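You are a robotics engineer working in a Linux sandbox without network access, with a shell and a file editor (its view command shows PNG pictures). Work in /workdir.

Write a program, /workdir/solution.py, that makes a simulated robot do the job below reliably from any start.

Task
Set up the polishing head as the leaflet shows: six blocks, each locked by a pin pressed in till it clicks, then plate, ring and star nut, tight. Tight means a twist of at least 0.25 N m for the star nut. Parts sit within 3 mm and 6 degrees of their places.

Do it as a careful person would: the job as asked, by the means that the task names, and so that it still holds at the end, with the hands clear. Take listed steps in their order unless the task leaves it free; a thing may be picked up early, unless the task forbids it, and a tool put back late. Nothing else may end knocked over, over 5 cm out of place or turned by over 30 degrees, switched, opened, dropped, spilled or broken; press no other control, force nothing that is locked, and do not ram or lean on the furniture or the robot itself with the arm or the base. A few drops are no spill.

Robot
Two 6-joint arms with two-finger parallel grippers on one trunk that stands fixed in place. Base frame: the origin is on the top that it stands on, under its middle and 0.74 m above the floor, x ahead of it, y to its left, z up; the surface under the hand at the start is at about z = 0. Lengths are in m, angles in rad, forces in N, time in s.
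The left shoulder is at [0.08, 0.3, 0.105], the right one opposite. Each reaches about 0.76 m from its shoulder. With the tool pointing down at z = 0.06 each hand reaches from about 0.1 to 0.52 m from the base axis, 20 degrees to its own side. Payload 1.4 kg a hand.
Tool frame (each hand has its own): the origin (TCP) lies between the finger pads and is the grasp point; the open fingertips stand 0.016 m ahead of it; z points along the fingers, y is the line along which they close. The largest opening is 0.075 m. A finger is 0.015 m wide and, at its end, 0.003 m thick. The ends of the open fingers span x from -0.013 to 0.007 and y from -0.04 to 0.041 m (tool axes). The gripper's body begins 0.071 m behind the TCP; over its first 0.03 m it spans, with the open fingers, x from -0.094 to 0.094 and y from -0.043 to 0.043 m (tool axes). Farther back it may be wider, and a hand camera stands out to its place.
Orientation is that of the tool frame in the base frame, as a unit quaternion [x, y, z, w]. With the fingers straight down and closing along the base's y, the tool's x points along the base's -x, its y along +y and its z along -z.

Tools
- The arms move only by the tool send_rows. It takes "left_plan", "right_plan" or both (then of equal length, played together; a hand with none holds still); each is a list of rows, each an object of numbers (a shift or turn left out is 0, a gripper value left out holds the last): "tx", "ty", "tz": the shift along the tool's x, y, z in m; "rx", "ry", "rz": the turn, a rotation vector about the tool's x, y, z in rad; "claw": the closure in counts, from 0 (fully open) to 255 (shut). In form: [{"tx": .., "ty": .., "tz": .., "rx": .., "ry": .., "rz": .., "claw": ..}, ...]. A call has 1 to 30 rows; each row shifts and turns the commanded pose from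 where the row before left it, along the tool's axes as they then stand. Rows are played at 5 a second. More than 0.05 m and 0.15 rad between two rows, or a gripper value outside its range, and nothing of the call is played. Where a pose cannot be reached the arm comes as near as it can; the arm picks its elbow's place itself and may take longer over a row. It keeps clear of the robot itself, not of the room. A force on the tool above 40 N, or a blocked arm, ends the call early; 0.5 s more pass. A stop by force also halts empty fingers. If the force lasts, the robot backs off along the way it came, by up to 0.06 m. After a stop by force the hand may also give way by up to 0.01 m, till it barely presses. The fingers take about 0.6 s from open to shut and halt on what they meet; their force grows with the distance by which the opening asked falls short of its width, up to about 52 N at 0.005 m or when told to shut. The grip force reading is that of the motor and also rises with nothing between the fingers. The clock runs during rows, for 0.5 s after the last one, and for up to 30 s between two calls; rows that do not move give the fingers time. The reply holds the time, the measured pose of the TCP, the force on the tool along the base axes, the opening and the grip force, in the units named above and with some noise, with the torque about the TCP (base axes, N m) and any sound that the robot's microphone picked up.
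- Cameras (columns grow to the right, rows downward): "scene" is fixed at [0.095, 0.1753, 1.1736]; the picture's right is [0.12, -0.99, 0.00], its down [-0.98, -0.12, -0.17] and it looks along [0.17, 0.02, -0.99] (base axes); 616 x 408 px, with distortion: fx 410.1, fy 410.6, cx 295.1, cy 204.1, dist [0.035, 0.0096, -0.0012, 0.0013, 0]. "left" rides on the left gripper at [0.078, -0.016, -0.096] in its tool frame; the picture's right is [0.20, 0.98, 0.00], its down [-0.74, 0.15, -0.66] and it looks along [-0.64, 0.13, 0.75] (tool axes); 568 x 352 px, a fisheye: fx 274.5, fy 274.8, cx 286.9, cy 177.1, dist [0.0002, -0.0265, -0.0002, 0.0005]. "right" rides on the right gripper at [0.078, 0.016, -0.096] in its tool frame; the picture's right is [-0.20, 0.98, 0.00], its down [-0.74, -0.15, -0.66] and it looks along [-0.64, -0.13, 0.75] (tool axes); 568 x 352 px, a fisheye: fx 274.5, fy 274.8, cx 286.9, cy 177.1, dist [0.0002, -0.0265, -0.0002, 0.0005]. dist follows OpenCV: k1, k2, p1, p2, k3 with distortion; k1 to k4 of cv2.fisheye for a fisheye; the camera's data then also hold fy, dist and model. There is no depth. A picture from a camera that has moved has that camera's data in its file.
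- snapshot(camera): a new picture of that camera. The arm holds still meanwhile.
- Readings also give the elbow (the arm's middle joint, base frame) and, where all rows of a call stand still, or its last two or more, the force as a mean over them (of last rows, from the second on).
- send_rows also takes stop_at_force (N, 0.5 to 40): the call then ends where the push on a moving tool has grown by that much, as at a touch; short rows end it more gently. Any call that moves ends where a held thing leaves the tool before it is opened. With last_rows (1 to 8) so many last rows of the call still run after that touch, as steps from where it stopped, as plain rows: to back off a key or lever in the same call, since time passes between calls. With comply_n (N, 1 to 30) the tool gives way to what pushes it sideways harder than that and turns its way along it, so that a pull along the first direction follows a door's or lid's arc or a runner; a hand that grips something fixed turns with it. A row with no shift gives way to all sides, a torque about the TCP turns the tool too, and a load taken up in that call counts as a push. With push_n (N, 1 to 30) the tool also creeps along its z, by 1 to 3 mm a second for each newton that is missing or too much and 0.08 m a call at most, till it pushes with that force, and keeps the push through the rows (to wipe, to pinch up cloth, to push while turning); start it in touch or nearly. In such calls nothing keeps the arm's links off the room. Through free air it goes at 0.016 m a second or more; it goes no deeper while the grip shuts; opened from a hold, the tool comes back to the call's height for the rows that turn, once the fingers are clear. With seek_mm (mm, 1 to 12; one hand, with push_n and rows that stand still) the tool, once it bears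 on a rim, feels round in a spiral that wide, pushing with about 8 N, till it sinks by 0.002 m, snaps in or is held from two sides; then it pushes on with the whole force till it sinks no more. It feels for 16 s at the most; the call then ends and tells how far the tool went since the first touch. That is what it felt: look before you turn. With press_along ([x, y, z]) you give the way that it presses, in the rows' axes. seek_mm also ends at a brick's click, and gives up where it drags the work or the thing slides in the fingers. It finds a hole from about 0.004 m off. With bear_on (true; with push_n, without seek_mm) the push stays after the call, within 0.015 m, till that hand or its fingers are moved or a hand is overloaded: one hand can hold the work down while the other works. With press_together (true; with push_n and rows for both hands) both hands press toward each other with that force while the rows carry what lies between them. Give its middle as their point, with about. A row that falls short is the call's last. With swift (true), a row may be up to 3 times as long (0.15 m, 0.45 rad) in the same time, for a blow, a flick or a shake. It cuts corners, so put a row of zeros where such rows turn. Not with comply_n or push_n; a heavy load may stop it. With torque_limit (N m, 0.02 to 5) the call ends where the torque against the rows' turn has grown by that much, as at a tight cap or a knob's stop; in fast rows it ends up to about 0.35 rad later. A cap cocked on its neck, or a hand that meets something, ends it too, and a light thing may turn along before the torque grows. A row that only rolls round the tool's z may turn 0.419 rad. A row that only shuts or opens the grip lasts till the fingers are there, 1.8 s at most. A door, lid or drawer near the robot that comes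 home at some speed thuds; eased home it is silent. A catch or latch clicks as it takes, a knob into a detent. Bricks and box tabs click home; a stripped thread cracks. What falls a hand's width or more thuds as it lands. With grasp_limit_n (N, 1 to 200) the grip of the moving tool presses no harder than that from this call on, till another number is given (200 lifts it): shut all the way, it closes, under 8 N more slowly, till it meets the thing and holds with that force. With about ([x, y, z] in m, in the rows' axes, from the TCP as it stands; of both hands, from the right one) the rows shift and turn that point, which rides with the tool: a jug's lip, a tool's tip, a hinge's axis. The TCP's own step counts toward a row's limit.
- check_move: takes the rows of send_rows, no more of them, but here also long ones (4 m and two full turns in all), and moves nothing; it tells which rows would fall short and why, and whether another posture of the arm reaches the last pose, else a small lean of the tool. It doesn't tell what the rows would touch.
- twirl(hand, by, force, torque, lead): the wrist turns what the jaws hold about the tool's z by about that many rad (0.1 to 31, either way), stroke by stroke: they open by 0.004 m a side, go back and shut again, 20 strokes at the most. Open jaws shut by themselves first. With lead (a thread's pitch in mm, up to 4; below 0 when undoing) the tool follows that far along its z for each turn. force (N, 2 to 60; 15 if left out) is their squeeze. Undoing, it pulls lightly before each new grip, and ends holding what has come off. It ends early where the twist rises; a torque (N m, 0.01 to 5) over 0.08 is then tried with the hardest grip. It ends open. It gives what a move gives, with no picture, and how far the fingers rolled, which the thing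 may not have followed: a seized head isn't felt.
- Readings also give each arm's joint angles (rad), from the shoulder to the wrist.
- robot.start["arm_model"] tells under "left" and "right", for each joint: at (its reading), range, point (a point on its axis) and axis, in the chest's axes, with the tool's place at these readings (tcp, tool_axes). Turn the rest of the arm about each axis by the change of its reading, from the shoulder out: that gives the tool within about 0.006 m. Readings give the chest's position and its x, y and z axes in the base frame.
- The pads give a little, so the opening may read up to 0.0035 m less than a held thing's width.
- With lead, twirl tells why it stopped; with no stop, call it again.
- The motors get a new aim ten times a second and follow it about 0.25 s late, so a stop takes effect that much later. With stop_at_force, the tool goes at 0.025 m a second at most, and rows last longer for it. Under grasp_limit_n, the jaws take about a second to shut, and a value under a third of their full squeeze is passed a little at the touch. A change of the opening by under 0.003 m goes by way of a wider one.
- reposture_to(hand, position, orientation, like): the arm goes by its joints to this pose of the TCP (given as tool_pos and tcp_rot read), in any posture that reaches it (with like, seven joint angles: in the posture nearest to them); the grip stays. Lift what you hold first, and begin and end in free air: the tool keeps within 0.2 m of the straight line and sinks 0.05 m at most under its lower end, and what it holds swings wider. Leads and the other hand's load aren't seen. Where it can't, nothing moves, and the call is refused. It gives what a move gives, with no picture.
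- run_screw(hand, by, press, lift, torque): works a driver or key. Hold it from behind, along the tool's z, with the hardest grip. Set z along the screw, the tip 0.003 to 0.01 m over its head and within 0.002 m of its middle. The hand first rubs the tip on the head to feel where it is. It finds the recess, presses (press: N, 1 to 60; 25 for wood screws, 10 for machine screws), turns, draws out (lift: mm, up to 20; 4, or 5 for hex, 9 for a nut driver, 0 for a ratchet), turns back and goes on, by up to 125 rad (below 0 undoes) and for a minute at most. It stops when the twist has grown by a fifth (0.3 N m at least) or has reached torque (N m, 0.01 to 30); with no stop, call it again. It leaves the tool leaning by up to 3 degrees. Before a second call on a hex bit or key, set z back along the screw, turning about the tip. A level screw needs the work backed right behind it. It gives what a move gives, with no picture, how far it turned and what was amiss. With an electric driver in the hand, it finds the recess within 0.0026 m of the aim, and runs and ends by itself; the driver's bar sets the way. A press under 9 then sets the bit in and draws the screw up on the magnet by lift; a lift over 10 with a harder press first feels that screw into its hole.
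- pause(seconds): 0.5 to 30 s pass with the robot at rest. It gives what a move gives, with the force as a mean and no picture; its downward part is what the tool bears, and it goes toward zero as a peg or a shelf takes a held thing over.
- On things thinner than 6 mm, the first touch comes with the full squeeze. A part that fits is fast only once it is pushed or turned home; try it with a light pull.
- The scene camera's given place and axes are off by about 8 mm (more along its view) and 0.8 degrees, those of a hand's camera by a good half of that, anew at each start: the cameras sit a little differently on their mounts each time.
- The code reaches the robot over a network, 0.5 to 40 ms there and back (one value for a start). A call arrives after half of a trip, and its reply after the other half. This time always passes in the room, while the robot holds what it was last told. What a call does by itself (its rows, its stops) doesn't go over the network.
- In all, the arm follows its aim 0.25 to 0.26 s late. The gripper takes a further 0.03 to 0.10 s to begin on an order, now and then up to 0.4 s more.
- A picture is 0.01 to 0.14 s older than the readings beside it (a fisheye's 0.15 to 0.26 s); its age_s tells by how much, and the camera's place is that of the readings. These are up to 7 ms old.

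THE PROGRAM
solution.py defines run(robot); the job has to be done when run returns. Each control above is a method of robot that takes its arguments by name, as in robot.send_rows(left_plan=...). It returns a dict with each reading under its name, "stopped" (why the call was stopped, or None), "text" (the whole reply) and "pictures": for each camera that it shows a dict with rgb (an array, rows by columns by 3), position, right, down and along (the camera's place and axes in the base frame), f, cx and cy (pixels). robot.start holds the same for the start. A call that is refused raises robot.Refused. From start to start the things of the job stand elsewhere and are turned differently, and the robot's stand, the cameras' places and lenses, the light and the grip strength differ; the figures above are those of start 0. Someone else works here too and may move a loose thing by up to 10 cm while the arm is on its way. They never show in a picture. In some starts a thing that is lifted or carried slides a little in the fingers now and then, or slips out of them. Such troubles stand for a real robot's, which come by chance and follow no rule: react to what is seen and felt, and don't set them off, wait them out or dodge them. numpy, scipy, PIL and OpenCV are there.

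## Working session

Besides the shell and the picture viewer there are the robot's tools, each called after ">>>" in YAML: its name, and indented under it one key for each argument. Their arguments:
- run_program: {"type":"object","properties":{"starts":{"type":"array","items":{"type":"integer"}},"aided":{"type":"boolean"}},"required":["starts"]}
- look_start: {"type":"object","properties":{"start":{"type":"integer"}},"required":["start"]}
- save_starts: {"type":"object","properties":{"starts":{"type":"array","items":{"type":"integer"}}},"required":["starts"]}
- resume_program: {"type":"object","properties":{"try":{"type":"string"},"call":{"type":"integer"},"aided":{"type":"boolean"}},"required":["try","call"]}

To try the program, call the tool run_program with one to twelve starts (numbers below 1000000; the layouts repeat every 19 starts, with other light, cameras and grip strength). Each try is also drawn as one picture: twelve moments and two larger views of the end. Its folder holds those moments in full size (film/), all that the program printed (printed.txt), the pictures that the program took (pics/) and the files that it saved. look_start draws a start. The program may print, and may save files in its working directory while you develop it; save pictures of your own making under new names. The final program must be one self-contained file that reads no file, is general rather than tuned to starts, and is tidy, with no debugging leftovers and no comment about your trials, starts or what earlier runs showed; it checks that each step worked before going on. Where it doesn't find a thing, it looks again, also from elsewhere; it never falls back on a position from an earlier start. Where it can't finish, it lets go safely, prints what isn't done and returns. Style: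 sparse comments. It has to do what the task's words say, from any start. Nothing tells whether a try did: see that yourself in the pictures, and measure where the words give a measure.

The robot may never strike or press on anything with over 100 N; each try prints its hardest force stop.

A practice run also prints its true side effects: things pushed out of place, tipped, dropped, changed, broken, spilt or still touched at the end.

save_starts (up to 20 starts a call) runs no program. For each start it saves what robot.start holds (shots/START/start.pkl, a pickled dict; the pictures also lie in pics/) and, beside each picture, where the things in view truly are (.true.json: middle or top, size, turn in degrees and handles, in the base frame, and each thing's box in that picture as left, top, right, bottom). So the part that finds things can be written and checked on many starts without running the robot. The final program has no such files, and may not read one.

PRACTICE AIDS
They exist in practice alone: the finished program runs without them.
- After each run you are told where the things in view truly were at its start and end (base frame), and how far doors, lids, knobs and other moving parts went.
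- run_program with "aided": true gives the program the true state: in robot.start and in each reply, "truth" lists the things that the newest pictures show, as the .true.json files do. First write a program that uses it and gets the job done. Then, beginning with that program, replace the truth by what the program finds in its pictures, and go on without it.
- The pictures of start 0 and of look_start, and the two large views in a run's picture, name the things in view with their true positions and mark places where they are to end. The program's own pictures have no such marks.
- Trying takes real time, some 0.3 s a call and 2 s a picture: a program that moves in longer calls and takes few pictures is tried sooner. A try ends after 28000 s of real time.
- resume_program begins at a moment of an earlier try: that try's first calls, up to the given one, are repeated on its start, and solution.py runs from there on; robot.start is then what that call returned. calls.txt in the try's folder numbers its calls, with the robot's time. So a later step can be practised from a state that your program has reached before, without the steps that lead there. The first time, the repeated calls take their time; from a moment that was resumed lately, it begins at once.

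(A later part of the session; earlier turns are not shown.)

>>> run_program:
  starts: [54,55,56,57,58,78,60,61,62,63,64,65]

```text
start 54: the program ran to its end; ended at 1418 s after 856 calls; force stops 0; side effects: none; picture: runs/045_start54/film.png
truly, at the start (base frame, m): polishing head middle [0.304, -0.053, 0.04], turned -179.0 degrees; abrasive block middle [0.225, 0.153, 0.029], turned 33.0 degrees; abrasive block middle [0.183, 0.273, 0.029], turned 122.0 degrees; abrasive block middle [0.272, 0.266, 0.029], turned -93.0 degrees; abrasive block middle [0.449, 0.152, 0.029], turned 166.0 degrees; abrasive block middle [0.464, 0.282, 0.029], turned -12.0 degrees; abrasive block middle [0.337, 0.356, 0.029], turned 15.0 degrees; clamp plate middle [0.484, -0.313, 0.008], turned -142.0 degrees; water ring middle [0.44, -0.477, 0.006], turned 37.0 degrees; lock pin middle [0.058, -0.141, 0.017], turned -138.0 degrees; lock pin middle [0.286, -0.335, 0.021], turned -80.0 degrees; lock pin middle [0.161, -0.383, 0.017], turned 70.0 degrees; lock pin middle [0.33, -0.273, 0.021], turned -80.0 degrees; lock pin middle [0.339, -0.326, 0.021], turned -80.0 degrees; lock pin middle [0.287, -0.486, 0.017], turned 76.0 degrees; star nut middle [0.236, -0.553, 0.008], turned -6.0 degrees
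truly, at the end (base frame, m): polishing head middle [0.304, -0.053, 0.04], turned -179.0 degrees; abrasive block middle [0.345, -0.123, 0.061], turned -59.0 degrees; abrasive block middle [0.344, 0.018, 0.061], turned 61.0 degrees; abrasive block middle [0.265, -0.124, 0.061], turned -119.0 degrees; abrasive block middle [0.263, 0.017, 0.061], turned 121.0 degrees; abrasive block middle [0.223, -0.054, 0.061], turned -179.0 degrees; abrasive block middle [0.386, -0.051, 0.061], turned 1.0 degrees; clamp plate middle [0.304, -0.053, 0.05], turned -94.0 degrees; water ring middle [0.304, -0.053, 0.063], turned 107.0 degrees; lock pin middle [0.175, -0.055, 0.05], turned 98.0 degrees; lock pin middle [0.241, -0.166, 0.05], turned 69.0 degrees; lock pin middle [0.238, 0.058, 0.05], turned 51.0 degrees; lock pin middle [0.367, 0.061, 0.05], turned -22.0 degrees; star nut middle [0.304, -0.053, 0.077], turned 39.0 degrees; pin holder middle [0.313, -0.331, 0.007], turned -80.0 degrees
A block has to be looked for again.
A pin has to be looked for again.
Trouble: the pin has been moved.
The star nut holds a twist of 0.67 N m as read.
Done: the polishing head is set up.

start 55: the program ran to its end; ended at 1367 s after 768 calls; force stops 0; side effects: none; picture: runs/045_start55/film.png
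truly, at the start (base frame, m): polishing head middle [0.309, 0.115, 0.04], turned -94.0 degrees; abrasive block middle [0.173, 0.321, 0.029], turned 21.0 degrees; abrasive block middle [0.248, 0.429, 0.029], turned -128.0 degrees; abrasive block middle [0.315, 0.32, 0.029], turned 7.0 degrees; abrasive block middle [0.413, 0.364, 0.029], turned 0.0 degrees; abrasive block middle [0.369, 0.531, 0.029], turned 22.0 degrees; clamp plate middle [0.415, -0.153, 0.008], turned -68.0 degrees; water ring middle [0.236, -0.316, 0.006], turned 118.0 degrees; lock pin middle [0.212, -0.098, 0.021], turned -79.0 degrees; lock pin middle [0.222, -0.151, 0.021], turned -79.0 degrees; lock pin middle [0.076, -0.1, 0.017], turned 74.0 degrees; lock pin middle [0.265, -0.087, 0.021], turned -79.0 degrees; lock pin middle [0.275, -0.14, 0.021], turned -79.0 degrees; lock pin middle [0.285, -0.194, 0.021], turned -79.0 degrees; star nut middle [0.383, -0.346, 0.008], turned 37.0 degrees; pin holder middle [0.248, -0.146, 0.007], turned -79.0 degrees
truly, at the end (base frame, m): polishing head middle [0.309, 0.115, 0.04], turned -94.0 degrees; abrasive block middle [0.315, 0.196, 0.061], turned 85.0 degrees; abrasive block middle [0.236, 0.08, 0.061], turned -154.0 degrees; abrasive block middle [0.242, 0.16, 0.061], turned 146.0 degrees; abrasive block middle [0.376, 0.069, 0.061], turned -34.0 degrees; abrasive block middle [0.303, 0.033, 0.061], turned -94.0 degrees; abrasive block middle [0.382, 0.15, 0.061], turned 26.0 degrees; clamp plate middle [0.415, -0.153, 0.008], turned -68.0 degrees; water ring middle [0.236, -0.316, 0.006], turned 118.0 degrees; lock pin middle [0.193, 0.058, 0.05], turned -162.0 degrees; lock pin middle [0.202, 0.188, 0.05], turned -65.0 degrees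; lock pin middle [0.103, -0.189, 0.012], turned -5.0 degrees; lock pin middle [0.426, 0.171, 0.05], turned 18.0 degrees; lock pin middle [0.416, 0.042, 0.05], turned -53.0 degrees; lock pin middle [0.3, -0.015, 0.05], turned 176.0 degrees; star nut middle [0.383, -0.346, 0.008], turned 37.0 degrees
A pin has to be looked for again.
Trouble: the pin has been moved.
A pin has to be looked for again.
Trouble: the pin has been moved.
A pin has to be looked for again.
Trouble: no pin is found that can be put in place.
A pin has to be looked for again.
Trouble: no pin is found that can be put in place.
A pin has to be looked for again.
Trouble: no pin is found that can be put in place.
A pin has to be looked for again.
Trouble: no pin is found that can be put in place.
A pin has to be looked for again.
Trouble: no pin is found that can be put in place.
Trouble: no room to grip the pin.
A pin has to be looked for again.
Trouble: no pin is found that can be put in place.
A pin has to be looked for again.
A ring has to be looked for again.
Trouble: the pin has been moved.
A pin has to be looked for again.
Trouble: no pin is found that can be put in place.
A pin has to be looked for again.
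Trouble: no pin is found that can be put in place.
A pin has to be looked for again.
Trouble: no pin is found that can be put in place.
Trouble: no pin is found that can be put in place.
Trouble: no pin is found that can be put in place.
A pin has to be looked for again.
Trouble: no pin is found that can be put in place.
Not done: fitting the lock pins, fitting the clamp plate, fitting the water ring, fitting the star nut, tightening the star nut.

start 56: the program ran to its end; ended at 1303 s after 795 calls; force stops 0; side effects: none; picture: runs/045_start56/film.png
truly, at the start (base frame, m): polishing head middle [0.34, 0.15, 0.04], turned -90.0 degrees; abrasive block middle [0.29, 0.372, 0.029], turned 3.0 degrees; abrasive block middle [0.322, 0.503, 0.029], turned -38.0 degrees; abrasive block middle [0.147, 0.5, 0.029], turned 173.0 degrees; abrasive block middle [0.409, 0.377, 0.029], turned 35.0 degrees; abrasive block middle [0.464, 0.504, 0.029], turned 114.0 degrees; abrasive block middle [0.493, 0.649, 0.029], turned -88.0 degrees; clamp plate middle [0.503, -0.07, 0.008], turned -98.0 degrees; water ring middle [0.485, -0.209, 0.006], turned 129.0 degrees; lock pin middle [0.266, -0.029, 0.021], turned -90.0 degrees; lock pin middle [0.115, -0.007, 0.017], turned 131.0 degrees; lock pin middle [0.265, -0.137, 0.021], turned -90.0 degrees; lock pin middle [0.385, -0.025, 0.017], turned 174.0 degrees; lock pin middle [0.377, -0.078, 0.017], turned -117.0 degrees; lock pin middle [0.319, -0.137, 0.021], turned -90.0 degrees; star nut middle [0.42, -0.285, 0.008], turned 160.0 degrees
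truly, at the end (base frame, m): polishing head middle [0.34, 0.15, 0.04], turned -90.0 degrees; abrasive block middle [0.41, 0.109, 0.061], turned -31.0 degrees; abrasive block middle [0.34, 0.069, 0.061], turned -90.0 degrees; abrasive block middle [0.27, 0.191, 0.061], turned 150.0 degrees; abrasive block middle [0.41, 0.191, 0.061], turned 30.0 degrees; abrasive block middle [0.34, 0.231, 0.061], turned 90.0 degrees; abrasive block middle [0.269, 0.11, 0.061], turned -150.0 degrees; clamp plate middle [0.34, 0.15, 0.05], turned -67.0 degrees; water ring middle [0.34, 0.149, 0.063], turned 171.0 degrees; lock pin middle [0.34, 0.02, 0.05], turned -132.0 degrees; lock pin middle [0.228, 0.215, 0.05], turned -66.0 degrees; lock pin middle [0.452, 0.085, 0.05], turned -59.0 degrees; lock pin middle [0.34, 0.279, 0.05], turned -46.0 degrees; lock pin middle [0.228, 0.085, 0.05], turned -94.0 degrees; star nut middle [0.34, 0.15, 0.077], turned -169.0 degrees
A holder has to be looked for again.
The star nut holds a twist of 0.66 N m as read.
Done: the polishing head is set up.

start 57: the program ran to its end; ended at 1260 s after 769 calls; force stops 0; side effects: none; picture: runs/045_start57/film.png
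truly, at the start (base frame, m): polishing head middle [0.336, 0.141, 0.04], turned -85.0 degrees; abrasive block middle [0.255, 0.341, 0.029], turned 178.0 degrees; abrasive block middle [0.133, 0.468, 0.029], turned 149.0 degrees; abrasive block middle [0.264, 0.606, 0.029], turned 96.0 degrees; abrasive block middle [0.408, 0.356, 0.029], turned 40.0 degrees; abrasive block middle [0.347, 0.472, 0.029], turned -40.0 degrees; abrasive block middle [0.462, 0.475, 0.029], turned 94.0 degrees; clamp plate middle [0.438, -0.139, 0.008], turned -13.0 degrees; water ring middle [0.468, -0.241, 0.006], turned -103.0 degrees; lock pin middle [0.179, -0.07, 0.021], turned -109.0 degrees; lock pin middle [0.161, -0.121, 0.021], turned -109.0 degrees; lock pin middle [0.292, -0.329, 0.017], turned -169.0 degrees; lock pin middle [0.23, -0.088, 0.021], turned -109.0 degrees; lock pin middle [0.212, -0.139, 0.021], turned -109.0 degrees; lock pin middle [0.315, -0.252, 0.017], turned 117.0 degrees; star nut middle [0.403, -0.335, 0.008], turned -25.0 degrees
truly, at the end (base frame, m): polishing head middle [0.336, 0.141, 0.04], turned -85.0 degrees; abrasive block middle [0.263, 0.175, 0.061], turned 155.0 degrees; abrasive block middle [0.403, 0.187, 0.061], turned 35.0 degrees; abrasive block middle [0.409, 0.106, 0.061], turned -25.0 degrees; abrasive block middle [0.343, 0.06, 0.061], turned -85.0 degrees; abrasive block middle [0.269, 0.094, 0.061], turned -145.0 degrees; abrasive block middle [0.329, 0.222, 0.061], turned 94.0 degrees; clamp plate middle [0.336, 0.14, 0.05], turned 33.0 degrees; water ring middle [0.336, 0.14, 0.063], turned -57.0 degrees; lock pin middle [0.23, 0.066, 0.05], turned 166.0 degrees; lock pin middle [0.442, 0.215, 0.05], turned -2.0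 degrees; lock pin middle [0.347, 0.012, 0.05], turned 141.0 degrees; lock pin middle [0.325, 0.27, 0.05], turned 58.0 degrees; lock pin middle [0.219, 0.196, 0.05], turned -172.0 degrees; star nut middle [0.336, 0.141, 0.077], turned 23.0 degrees
A nut has to be looked for again.
A block has to be looked for again.
Trouble: the block has been moved.
A holder has to be looked for again.
The star nut holds a twist of 0.71 N m as read.
Done: the polishing head is set up.

start 58: the program ran to its end; ended at 1263 s after 763 calls; force stops 0; side effects: none; picture: runs/045_start58/film.png
truly, at the start (base frame, m): polishing head middle [0.359, 0.152, 0.04], turned 97.0 degrees; abrasive block middle [0.167, 0.385, 0.029], turned -143.0 degrees; abrasive block middle [0.305, 0.418, 0.029], turned -103.0 degrees; abrasive block middle [0.095, 0.509, 0.029], turned -84.0 degrees; abrasive block middle [0.434, 0.362, 0.029], turned 2.0 degrees; abrasive block middle [0.437, 0.445, 0.029], turned 5.0 degrees; abrasive block middle [0.475, 0.589, 0.029], turned -172.0 degrees; clamp plate middle [0.483, -0.115, 0.008], turned -18.0 degrees; water ring middle [0.596, -0.106, 0.006], turned 69.0 degrees; lock pin middle [0.272, -0.058, 0.021], turned -83.0 degrees; lock pin middle [0.279, -0.112, 0.021], turned -83.0 degrees; lock pin middle [0.155, -0.12, 0.017], turned 143.0 degrees; lock pin middle [0.326, -0.052, 0.021], turned -83.0 degrees; lock pin middle [0.332, -0.106, 0.021], turned -83.0 degrees; lock pin middle [0.387, -0.253, 0.017], turned 106.0 degrees; star nut middle [0.435, -0.325, 0.008], turned 131.0 degrees
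truly, at the end (base frame, m): polishing head middle [0.359, 0.152, 0.04], turned 97.0 degrees; abrasive block middle [0.424, 0.201, 0.061], turned 37.0 degrees; abrasive block middle [0.294, 0.104, 0.061], turned -143.0 degrees; abrasive block middle [0.35, 0.233, 0.061], turned 97.0 degrees; abrasive block middle [0.433, 0.12, 0.061], turned -23.0 degrees; abrasive block middle [0.368, 0.071, 0.061], turned -83.0 degrees; abrasive block middle [0.284, 0.185, 0.061], turned 157.0 degrees; clamp plate middle [0.359, 0.152, 0.05], turned 31.0 degrees; water ring middle [0.359, 0.152, 0.063], turned 104.0 degrees; lock pin middle [0.344, 0.281, 0.05], turned 74.0 degrees; lock pin middle [0.24, 0.204, 0.05], turned -70.0 degrees; lock pin middle [0.463, 0.23, 0.05], turned -96.0 degrees; lock pin middle [0.255, 0.075, 0.05], turned -178.0 degrees; lock pin middle [0.374, 0.024, 0.05], turned -23.0 degrees; star nut middle [0.359, 0.152, 0.077], turned 147.0 degrees; leaflet middle [0.664, 0.211, 0.133], turned -85.0 degrees
The star nut holds a twist of 0.67 N m as read.
Done: the polishing head is set up.

start 78: the program ran to its end; ended at 1423 s after 842 calls; force stops 0; side effects: none; picture: runs/045_start78/film.png
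truly, at the start (base frame, m): polishing head middle [0.294, -0.006, 0.04], turned -93.0 degrees; abrasive block middle [0.219, 0.2, 0.029], turned -149.0 degrees; abrasive block middle [0.278, 0.308, 0.029], turned -24.0 degrees; abrasive block middle [0.174, 0.428, 0.029], turned 172.0 degrees; abrasive block middle [0.38, 0.204, 0.029], turned 155.0 degrees; abrasive block middle [0.418, 0.323, 0.029], turned 32.0 degrees; abrasive block middle [0.472, 0.441, 0.029], turned -31.0 degrees; clamp plate middle [0.437, -0.229, 0.008], turned -94.0 degrees; water ring middle [0.461, -0.373, 0.006], turned -133.0 degrees; lock pin middle [0.26, -0.255, 0.021], turned -77.0 degrees; lock pin middle [0.312, -0.243, 0.021], turned -77.0 degrees; lock pin middle [0.325, -0.295, 0.021], turned -77.0 degrees; lock pin middle [0.338, -0.348, 0.021], turned -77.0 degrees; star nut middle [0.299, -0.466, 0.008], turned 101.0 degrees; pin holder middle [0.299, -0.302, 0.007], turned -77.0 degrees; leaflet middle [0.622, 0.05, 0.133], turned -94.0 degrees
truly, at the end (base frame, m): polishing head middle [0.294, -0.006, 0.04], turned -93.0 degrees; abrasive block middle [0.226, 0.039, 0.061], turned 147.0 degrees; abrasive block middle [0.29, -0.087, 0.061], turned -93.0 degrees; abrasive block middle [0.367, 0.031, 0.061], turned 27.0 degrees; abrasive block middle [0.298, 0.075, 0.061], turned 87.0 degrees; abrasive block middle [0.362, -0.05, 0.061], turned -33.0 degrees; abrasive block middle [0.222, -0.043, 0.061], turned -154.0 degrees; clamp plate middle [0.294, -0.006, 0.05], turned -56.0 degrees; water ring middle [0.294, -0.007, 0.063], turned -72.0 degrees; lock pin middle [0.179, -0.065, 0.05], turned -51.0 degrees; lock pin middle [0.301, 0.124, 0.05], turned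 -142.0 degrees; lock pin middle [0.185, 0.065, 0.05], turned 57.0 degrees; lock pin middle [0.403, -0.076, 0.05], turned -123.0 degrees; lock pin middle [0.41, 0.053, 0.05], turned -38.0 degrees; star nut middle [0.294, -0.006, 0.077], turned 102.0 degrees; pin holder middle [0.299, -0.302, 0.007], turned -76.0 degrees
A block has to be looked for again.
Trouble: the block has been moved.
The star nut holds a twist of 0.62 N m as read.
Done: the polishing head is set up.

start 60: the program ran to its end; ended at 1393 s after 832 calls; force stops 0; side effects: none; picture: runs/045_start60/film.png
truly, at the start (base frame, m): polishing head middle [0.34, 0.15, 0.04], turned -90.0 degrees; abrasive block middle [0.164, 0.389, 0.029], turned -59.0 degrees; abrasive block middle [0.263, 0.486, 0.029], turned 68.0 degrees; abrasive block middle [0.243, 0.63, 0.029], turned -43.0 degrees; abrasive block middle [0.458, 0.351, 0.029], turned 18.0 degrees; abrasive block middle [0.341, 0.342, 0.029], turned 2.0 degrees; abrasive block middle [0.44, 0.484, 0.029], turned 117.0 degrees; clamp plate middle [0.434, -0.071, 0.008], turned 96.0 degrees; water ring middle [0.417, -0.184, 0.006], turned -22.0 degrees; lock pin middle [0.089, -0.007, 0.017], turned -39.0 degrees; lock pin middle [0.261, -0.095, 0.021], turned -87.0 degrees; lock pin middle [0.182, -0.03, 0.017], turned -107.0 degrees; lock pin middle [0.312, -0.038, 0.021], turned -87.0 degrees; lock pin middle [0.315, -0.092, 0.021], turned -87.0 degrees; lock pin middle [0.318, -0.146, 0.021], turned -87.0 degrees; star nut middle [0.394, -0.275, 0.008], turned -109.0 degrees
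truly, at the end (base frame, m): polishing head middle [0.34, 0.15, 0.04], turned -90.0 degrees; abrasive block middle [0.27, 0.191, 0.061], turned 150.0 degrees; abrasive block middle [0.411, 0.191, 0.061], turned 30.0 degrees; abrasive block middle [0.27, 0.11, 0.061], turned -150.0 degrees; abrasive block middle [0.34, 0.069, 0.061], turned -90.0 degrees; abrasive block middle [0.41, 0.109, 0.061], turned -30.0 degrees; abrasive block middle [0.34, 0.231, 0.061], turned 90.0 degrees; clamp plate middle [0.339, 0.15, 0.05], turned 91.0 degrees; water ring middle [0.34, 0.149, 0.063], turned 8.0 degrees; lock pin middle [0.34, 0.02, 0.05], turned 13.0 degrees; lock pin middle [0.452, 0.215, 0.05], turned -3.0 degrees; lock pin middle [0.228, 0.215, 0.05], turned -103.0 degrees; lock pin middle [0.452, 0.085, 0.05], turned -56.0 degrees; lock pin middle [0.228, 0.085, 0.05], turned -92.0 degrees; star nut middle [0.34, 0.15, 0.077], turned -97.0 degrees
A holder has to be looked for again.
A pin has to be looked for again.
Trouble: the pin has been moved.
The star nut holds a twist of 0.60 N m as read.
Done: the polishing head is set up.

start 61: the program ran to its end; ended at 1478 s after 906 calls; force stops 0; side effects: none; picture: runs/045_start61/film.png
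truly, at the start (base frame, m): polishing head middle [0.389, 0.146, 0.04], turned -93.0 degrees; abrasive block middle [0.275, 0.343, 0.029], turned 179.0 degrees; abrasive block middle [0.272, 0.444, 0.029], turned -30.0 degrees; abrasive block middle [0.143, 0.45, 0.029], turned 24.0 degrees; abrasive block middle [0.455, 0.368, 0.029], turned -8.0 degrees; abrasive block middle [0.518, 0.461, 0.029], turned -148.0 degrees; abrasive block middle [0.413, 0.509, 0.029], turned -56.0 degrees; clamp plate middle [0.454, -0.081, 0.008], turned -102.0 degrees; water ring middle [0.482, -0.254, 0.006], turned 37.0 degrees; lock pin middle [0.292, -0.094, 0.021], turned -95.0 degrees; lock pin middle [0.287, -0.148, 0.021], turned -95.0 degrees; lock pin middle [0.07, -0.073, 0.017], turned -145.0 degrees; lock pin middle [0.346, -0.099, 0.021], turned -95.0 degrees; lock pin middle [0.341, -0.152, 0.021], turned -95.0 degrees; lock pin middle [0.337, -0.206, 0.021], turned -95.0 degrees; star nut middle [0.331, -0.307, 0.008], turned -160.0 degrees
truly, at the end (base frame, m): polishing head middle [0.389, 0.146, 0.04], turned -93.0 degrees; abrasive block middle [0.393, 0.227, 0.061], turned 86.0 degrees; abrasive block middle [0.456, 0.101, 0.061], turned -33.0 degrees; abrasive block middle [0.384, 0.065, 0.061], turned -93.0 degrees; abrasive block middle [0.461, 0.182, 0.061], turned 27.0 degrees; abrasive block middle [0.321, 0.191, 0.061], turned 146.0 degrees; abrasive block middle [0.316, 0.11, 0.061], turned -154.0 degrees; clamp plate middle [0.388, 0.146, 0.05], turned -76.0 degrees; water ring middle [0.388, 0.146, 0.063], turned 124.0 degrees; lock pin middle [0.28, 0.217, 0.05], turned -69.0 degrees; lock pin middle [0.396, 0.275, 0.05], turned -72.0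 degrees; lock pin middle [0.497, 0.075, 0.05], turned -80.0 degrees; lock pin middle [0.273, 0.088, 0.05], turned -93.0 degrees; lock pin middle [0.381, 0.017, 0.05], turned -127.0 degrees; star nut middle [0.389, 0.146, 0.077], turned -147.0 degrees
A pin has to be looked for again.
A pin has to be looked for again.
Trouble: the block cannot be fitted as it is held.
A holder has to be looked for again.
The star nut holds a twist of 0.60 N m as read.
Done: the polishing head is set up.

start 62: the program ran to its end; ended at 1377 s after 802 calls; force stops 0; side effects: none; picture: runs/045_start62/film.png
truly, at the start (base frame, m): polishing head middle [0.356, 0.135, 0.04], turned -86.0 degrees; abrasive block middle [0.297, 0.344, 0.029], turned -172.0 degrees; abrasive block middle [0.133, 0.443, 0.029], turned 48.0 degrees; abrasive block middle [0.274, 0.456, 0.029], turned 34.0 degrees; abrasive block middle [0.474, 0.361, 0.029], turned -110.0 degrees; abrasive block middle [0.476, 0.465, 0.029], turned 23.0 degrees; abrasive block middle [0.499, 0.606, 0.029], turned -163.0 degrees; clamp plate middle [0.422, -0.125, 0.008], turned 89.0 degrees; water ring middle [0.504, -0.248, 0.006], turned -5.0 degrees; lock pin middle [0.279, -0.057, 0.021], turned -95.0 degrees; lock pin middle [0.274, -0.11, 0.021], turned -95.0 degrees; lock pin middle [0.115, -0.167, 0.017], turned -130.0 degrees; lock pin middle [0.333, -0.062, 0.021], turned -95.0 degrees; lock pin middle [0.328, -0.116, 0.021], turned -95.0 degrees; lock pin middle [0.323, -0.169, 0.021], turned -95.0 degrees; star nut middle [0.423, -0.297, 0.008], turned 142.0 degrees
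truly, at the end (base frame, m): polishing head middle [0.356, 0.135, 0.04], turned -86.0 degrees; abrasive block middle [0.351, 0.217, 0.061], turned 94.0 degrees; abrasive block middle [0.289, 0.09, 0.061], turned -146.0 degrees; abrasive block middle [0.423, 0.181, 0.061], turned 34.0 degrees; abrasive block middle [0.362, 0.054, 0.061], turned -86.0 degrees; abrasive block middle [0.429, 0.099, 0.061], turned -26.0 degrees; abrasive block middle [0.283, 0.171, 0.061], turned 154.0 degrees; clamp plate middle [0.356, 0.136, 0.05], turned 135.0 degrees; water ring middle [0.356, 0.135, 0.063], turned 53.0 degrees; lock pin middle [0.347, 0.265, 0.05], turned 61.0 degrees; lock pin middle [0.472, 0.078, 0.05], turned -60.0 degrees; lock pin middle [0.248, 0.063, 0.05], turned 85.0 degrees; lock pin middle [0.24, 0.192, 0.05], turned -97.0 degrees; lock pin middle [0.464, 0.208, 0.05], turned 0.0 degrees; lock pin middle [0.365, 0.006, 0.05], turned 119.0 degrees; star nut middle [0.356, 0.135, 0.077], turned 149.0 degrees
Trouble: the block has slipped from the fingers.
A block has to be looked for again.
Trouble: the block has slipped from the fingers.
A block has to be looked for again.
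Trouble: the left arm was stopped.
Trouble: the left arm was stopped.
A holder has to be looked for again.
The star nut holds a twist of 0.67 N m as read.
Done: the polishing head is set up.

start 63: the program ran to its end; ended at 1609 s after 947 calls; force stops 0; side effects: none; picture: runs/045_start63/film.png
truly, at the start (base frame, m): polishing head middle [0.295, 0.094, 0.04], turned -98.0 degrees; abrasive block middle [0.27, 0.317, 0.029], turned 9.0 degrees; abrasive block middle [0.309, 0.397, 0.029], turned -16.0 degrees; abrasive block middle [0.33, 0.525, 0.029], turned -9.0 degrees; abrasive block middle [0.394, 0.322, 0.029], turned 0.0 degrees; abrasive block middle [0.488, 0.339, 0.029], turned 173.0 degrees; abrasive block middle [0.505, 0.425, 0.029], turned -89.0 degrees; clamp plate middle [0.481, -0.167, 0.008], turned 87.0 degrees; water ring middle [0.351, -0.299, 0.006], turned 63.0 degrees; lock pin middle [0.263, -0.111, 0.021], turned -90.0 degrees; lock pin middle [0.263, -0.165, 0.021], turned -90.0 degrees; lock pin middle [0.166, -0.287, 0.017], turned 148.0 degrees; lock pin middle [0.497, -0.011, 0.017], turned -57.0 degrees; lock pin middle [0.317, -0.165, 0.021], turned -90.0 degrees; lock pin middle [0.383, -0.234, 0.017], turned -149.0 degrees; star nut middle [0.549, -0.3, 0.008], turned -13.0 degrees
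truly, at the end (base frame, m): polishing head middle [0.295, 0.094, 0.04], turned -99.0 degrees; abrasive block middle [0.307, 0.175, 0.061], turned 81.0 degrees; abrasive block middle [0.283, 0.014, 0.061], turned -98.0 degrees; abrasive block middle [0.371, 0.124, 0.061], turned 22.0 degrees; abrasive block middle [0.359, 0.044, 0.061], turned -38.0 degrees; abrasive block middle [0.232, 0.145, 0.061], turned 141.0 degrees; abrasive block middle [0.22, 0.065, 0.061], turned -159.0 degrees; clamp plate middle [0.295, 0.094, 0.05], turned 121.0 degrees; water ring middle [0.295, 0.094, 0.063], turned 150.0 degrees; lock pin middle [0.315, 0.223, 0.05], turned 52.0 degrees; lock pin middle [0.416, 0.142, 0.05], turned -8.0 degrees; lock pin middle [0.194, 0.175, 0.05], turned 16.0 degrees; lock pin middle [0.276, -0.034, 0.05], turned -13.0 degrees; lock pin middle [0.175, 0.047, 0.05], turned 64.0 degrees; star nut middle [0.295, 0.094, 0.077], turned -7.0 degrees; pin holder middle [0.29, -0.165, 0.007], turned -90.0 degrees
A pin has to be looked for again.
A block has to be looked for again.
Trouble: the block has been moved.
Trouble: the block has slipped from the fingers.
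A block has to be looked for again.
Trouble: the ring has slipped from the fingers.
A ring has to be looked for again.
The star nut holds a twist of 0.61 N m as read.
Done: the polishing head is set up.

start 64: the program ran to its end; ended at 1234 s after 785 calls; force stops 0; side effects: none; picture: runs/045_start64/film.png
truly, at the start (base frame, m): polishing head middle [0.34, 0.082, 0.04], turned -89.0 degrees; abrasive block middle [0.337, 0.31, 0.029], turned -56.0 degrees; abrasive block middle [0.193, 0.341, 0.029], turned -19.0 degrees; abrasive block middle [0.19, 0.473, 0.029], turned 64.0 degrees; abrasive block middle [0.446, 0.281, 0.029], turned 88.0 degrees; abrasive block middle [0.5, 0.401, 0.029], turned -20.0 degrees; abrasive block middle [0.432, 0.584, 0.029], turned -5.0 degrees; clamp plate middle [0.477, -0.134, 0.008], turned -86.0 degrees; water ring middle [0.453, -0.237, 0.006], turned 159.0 degrees; lock pin middle [0.105, -0.056, 0.017], turned -28.0 degrees; lock pin middle [0.093, -0.109, 0.017], turned 152.0 degrees; lock pin middle [0.201, -0.293, 0.017], turned -83.0 degrees; lock pin middle [0.304, -0.123, 0.021], turned -86.0 degrees; lock pin middle [0.308, -0.176, 0.021], turned -86.0 degrees; lock pin middle [0.312, -0.23, 0.021], turned -86.0 degrees; star nut middle [0.373, -0.232, 0.008], turned 91.0 degrees
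truly, at the end (base frame, m): polishing head middle [0.34, 0.082, 0.04], turned -89.0 degrees; abrasive block middle [0.27, 0.041, 0.061], turned -150.0 degrees; abrasive block middle [0.27, 0.122, 0.061], turned 150.0 degrees; abrasive block middle [0.411, 0.124, 0.061], turned 30.0 degrees; abrasive block middle [0.339, 0.164, 0.061], turned 90.0 degrees; abrasive block middle [0.341, 0.001, 0.061], turned -89.0 degrees; abrasive block middle [0.411, 0.042, 0.061], turned -29.0 degrees; clamp plate middle [0.34, 0.082, 0.05], turned -53.0 degrees; water ring middle [0.34, 0.081, 0.063], turned -158.0 degrees; lock pin middle [0.229, 0.016, 0.05], turned -80.0 degrees; lock pin middle [0.339, 0.212, 0.05], turned -30.0 degrees; lock pin middle [0.227, 0.146, 0.05], turned 129.0 degrees; lock pin middle [0.452, 0.148, 0.05], turned 7.0 degrees; lock pin middle [0.453, 0.019, 0.05], turned -53.0 degrees; lock pin middle [0.342, -0.047, 0.05], turned -164.0 degrees; star nut middle [0.34, 0.082, 0.077], turned 59.0 degrees
The star nut holds a twist of 0.61 N m as read.
Done: the polishing head is set up.

start 65: the program ran to its end; ended at 1485 s after 893 calls; force stops 0; side effects: none; picture: runs/045_start65/film.png
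truly, at the start (base frame, m): polishing head middle [0.34, 0.1, 0.04], turned -90.0 degrees; abrasive block middle [0.231, 0.294, 0.029], turned 167.0 degrees; abrasive block middle [0.159, 0.395, 0.029], turned 13.0 degrees; abrasive block middle [0.309, 0.52, 0.029], turned 23.0 degrees; abrasive block middle [0.401, 0.338, 0.029], turned 10.0 degrees; abrasive block middle [0.574, 0.386, 0.029], turned 133.0 degrees; abrasive block middle [0.432, 0.522, 0.029], turned 49.0 degrees; clamp plate middle [0.433, -0.144, 0.008], turned 167.0 degrees; water ring middle [0.504, -0.26, 0.006], turned -36.0 degrees; lock pin middle [0.147, -0.044, 0.017], turned -176.0 degrees; lock pin middle [0.182, -0.171, 0.017], turned -45.0 degrees; lock pin middle [0.211, -0.317, 0.017], turned 29.0 degrees; lock pin middle [0.319, -0.097, 0.021], turned -90.0 degrees; lock pin middle [0.319, -0.151, 0.021], turned -90.0 degrees; lock pin middle [0.362, -0.313, 0.017], turned 71.0 degrees; star nut middle [0.254, -0.384, 0.008], turned 46.0 degrees
truly, at the end (base frame, m): polishing head middle [0.34, 0.1, 0.04], turned -90.0 degrees; abrasive block middle [0.34, 0.181, 0.061], turned 90.0 degrees; abrasive block middle [0.269, 0.06, 0.061], turned -150.0 degrees; abrasive block middle [0.411, 0.14, 0.061], turned 30.0 degrees; abrasive block middle [0.41, 0.059, 0.061], turned -31.0 degrees; abrasive block middle [0.27, 0.141, 0.061], turned 150.0 degrees; abrasive block middle [0.339, 0.019, 0.061], turned -90.0 degrees; clamp plate middle [0.34, 0.099, 0.05], turned -152.0 degrees; water ring middle [0.34, 0.099, 0.063], turned 17.0 degrees; lock pin middle [0.228, 0.035, 0.05], turned 118.0 degrees; lock pin middle [0.452, 0.035, 0.05], turned -28.0 degrees; lock pin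 middle [0.34, 0.23, 0.05], turned 134.0 degrees; lock pin middle [0.34, -0.03, 0.05], turned 179.0 degrees; lock pin middle [0.228, 0.165, 0.05], turned -139.0 degrees; star nut middle [0.34, 0.1, 0.077], turned -8.0 degrees; pin holder middle [0.292, -0.151, 0.007], turned -90.0 degrees
A holder has to be looked for again.
A pin has to be looked for again.
Trouble: the pin has been moved.
Trouble: the left arm was stopped.
The star nut holds a twist of 0.72 N m as read.
Done: the polishing head is set up.
```

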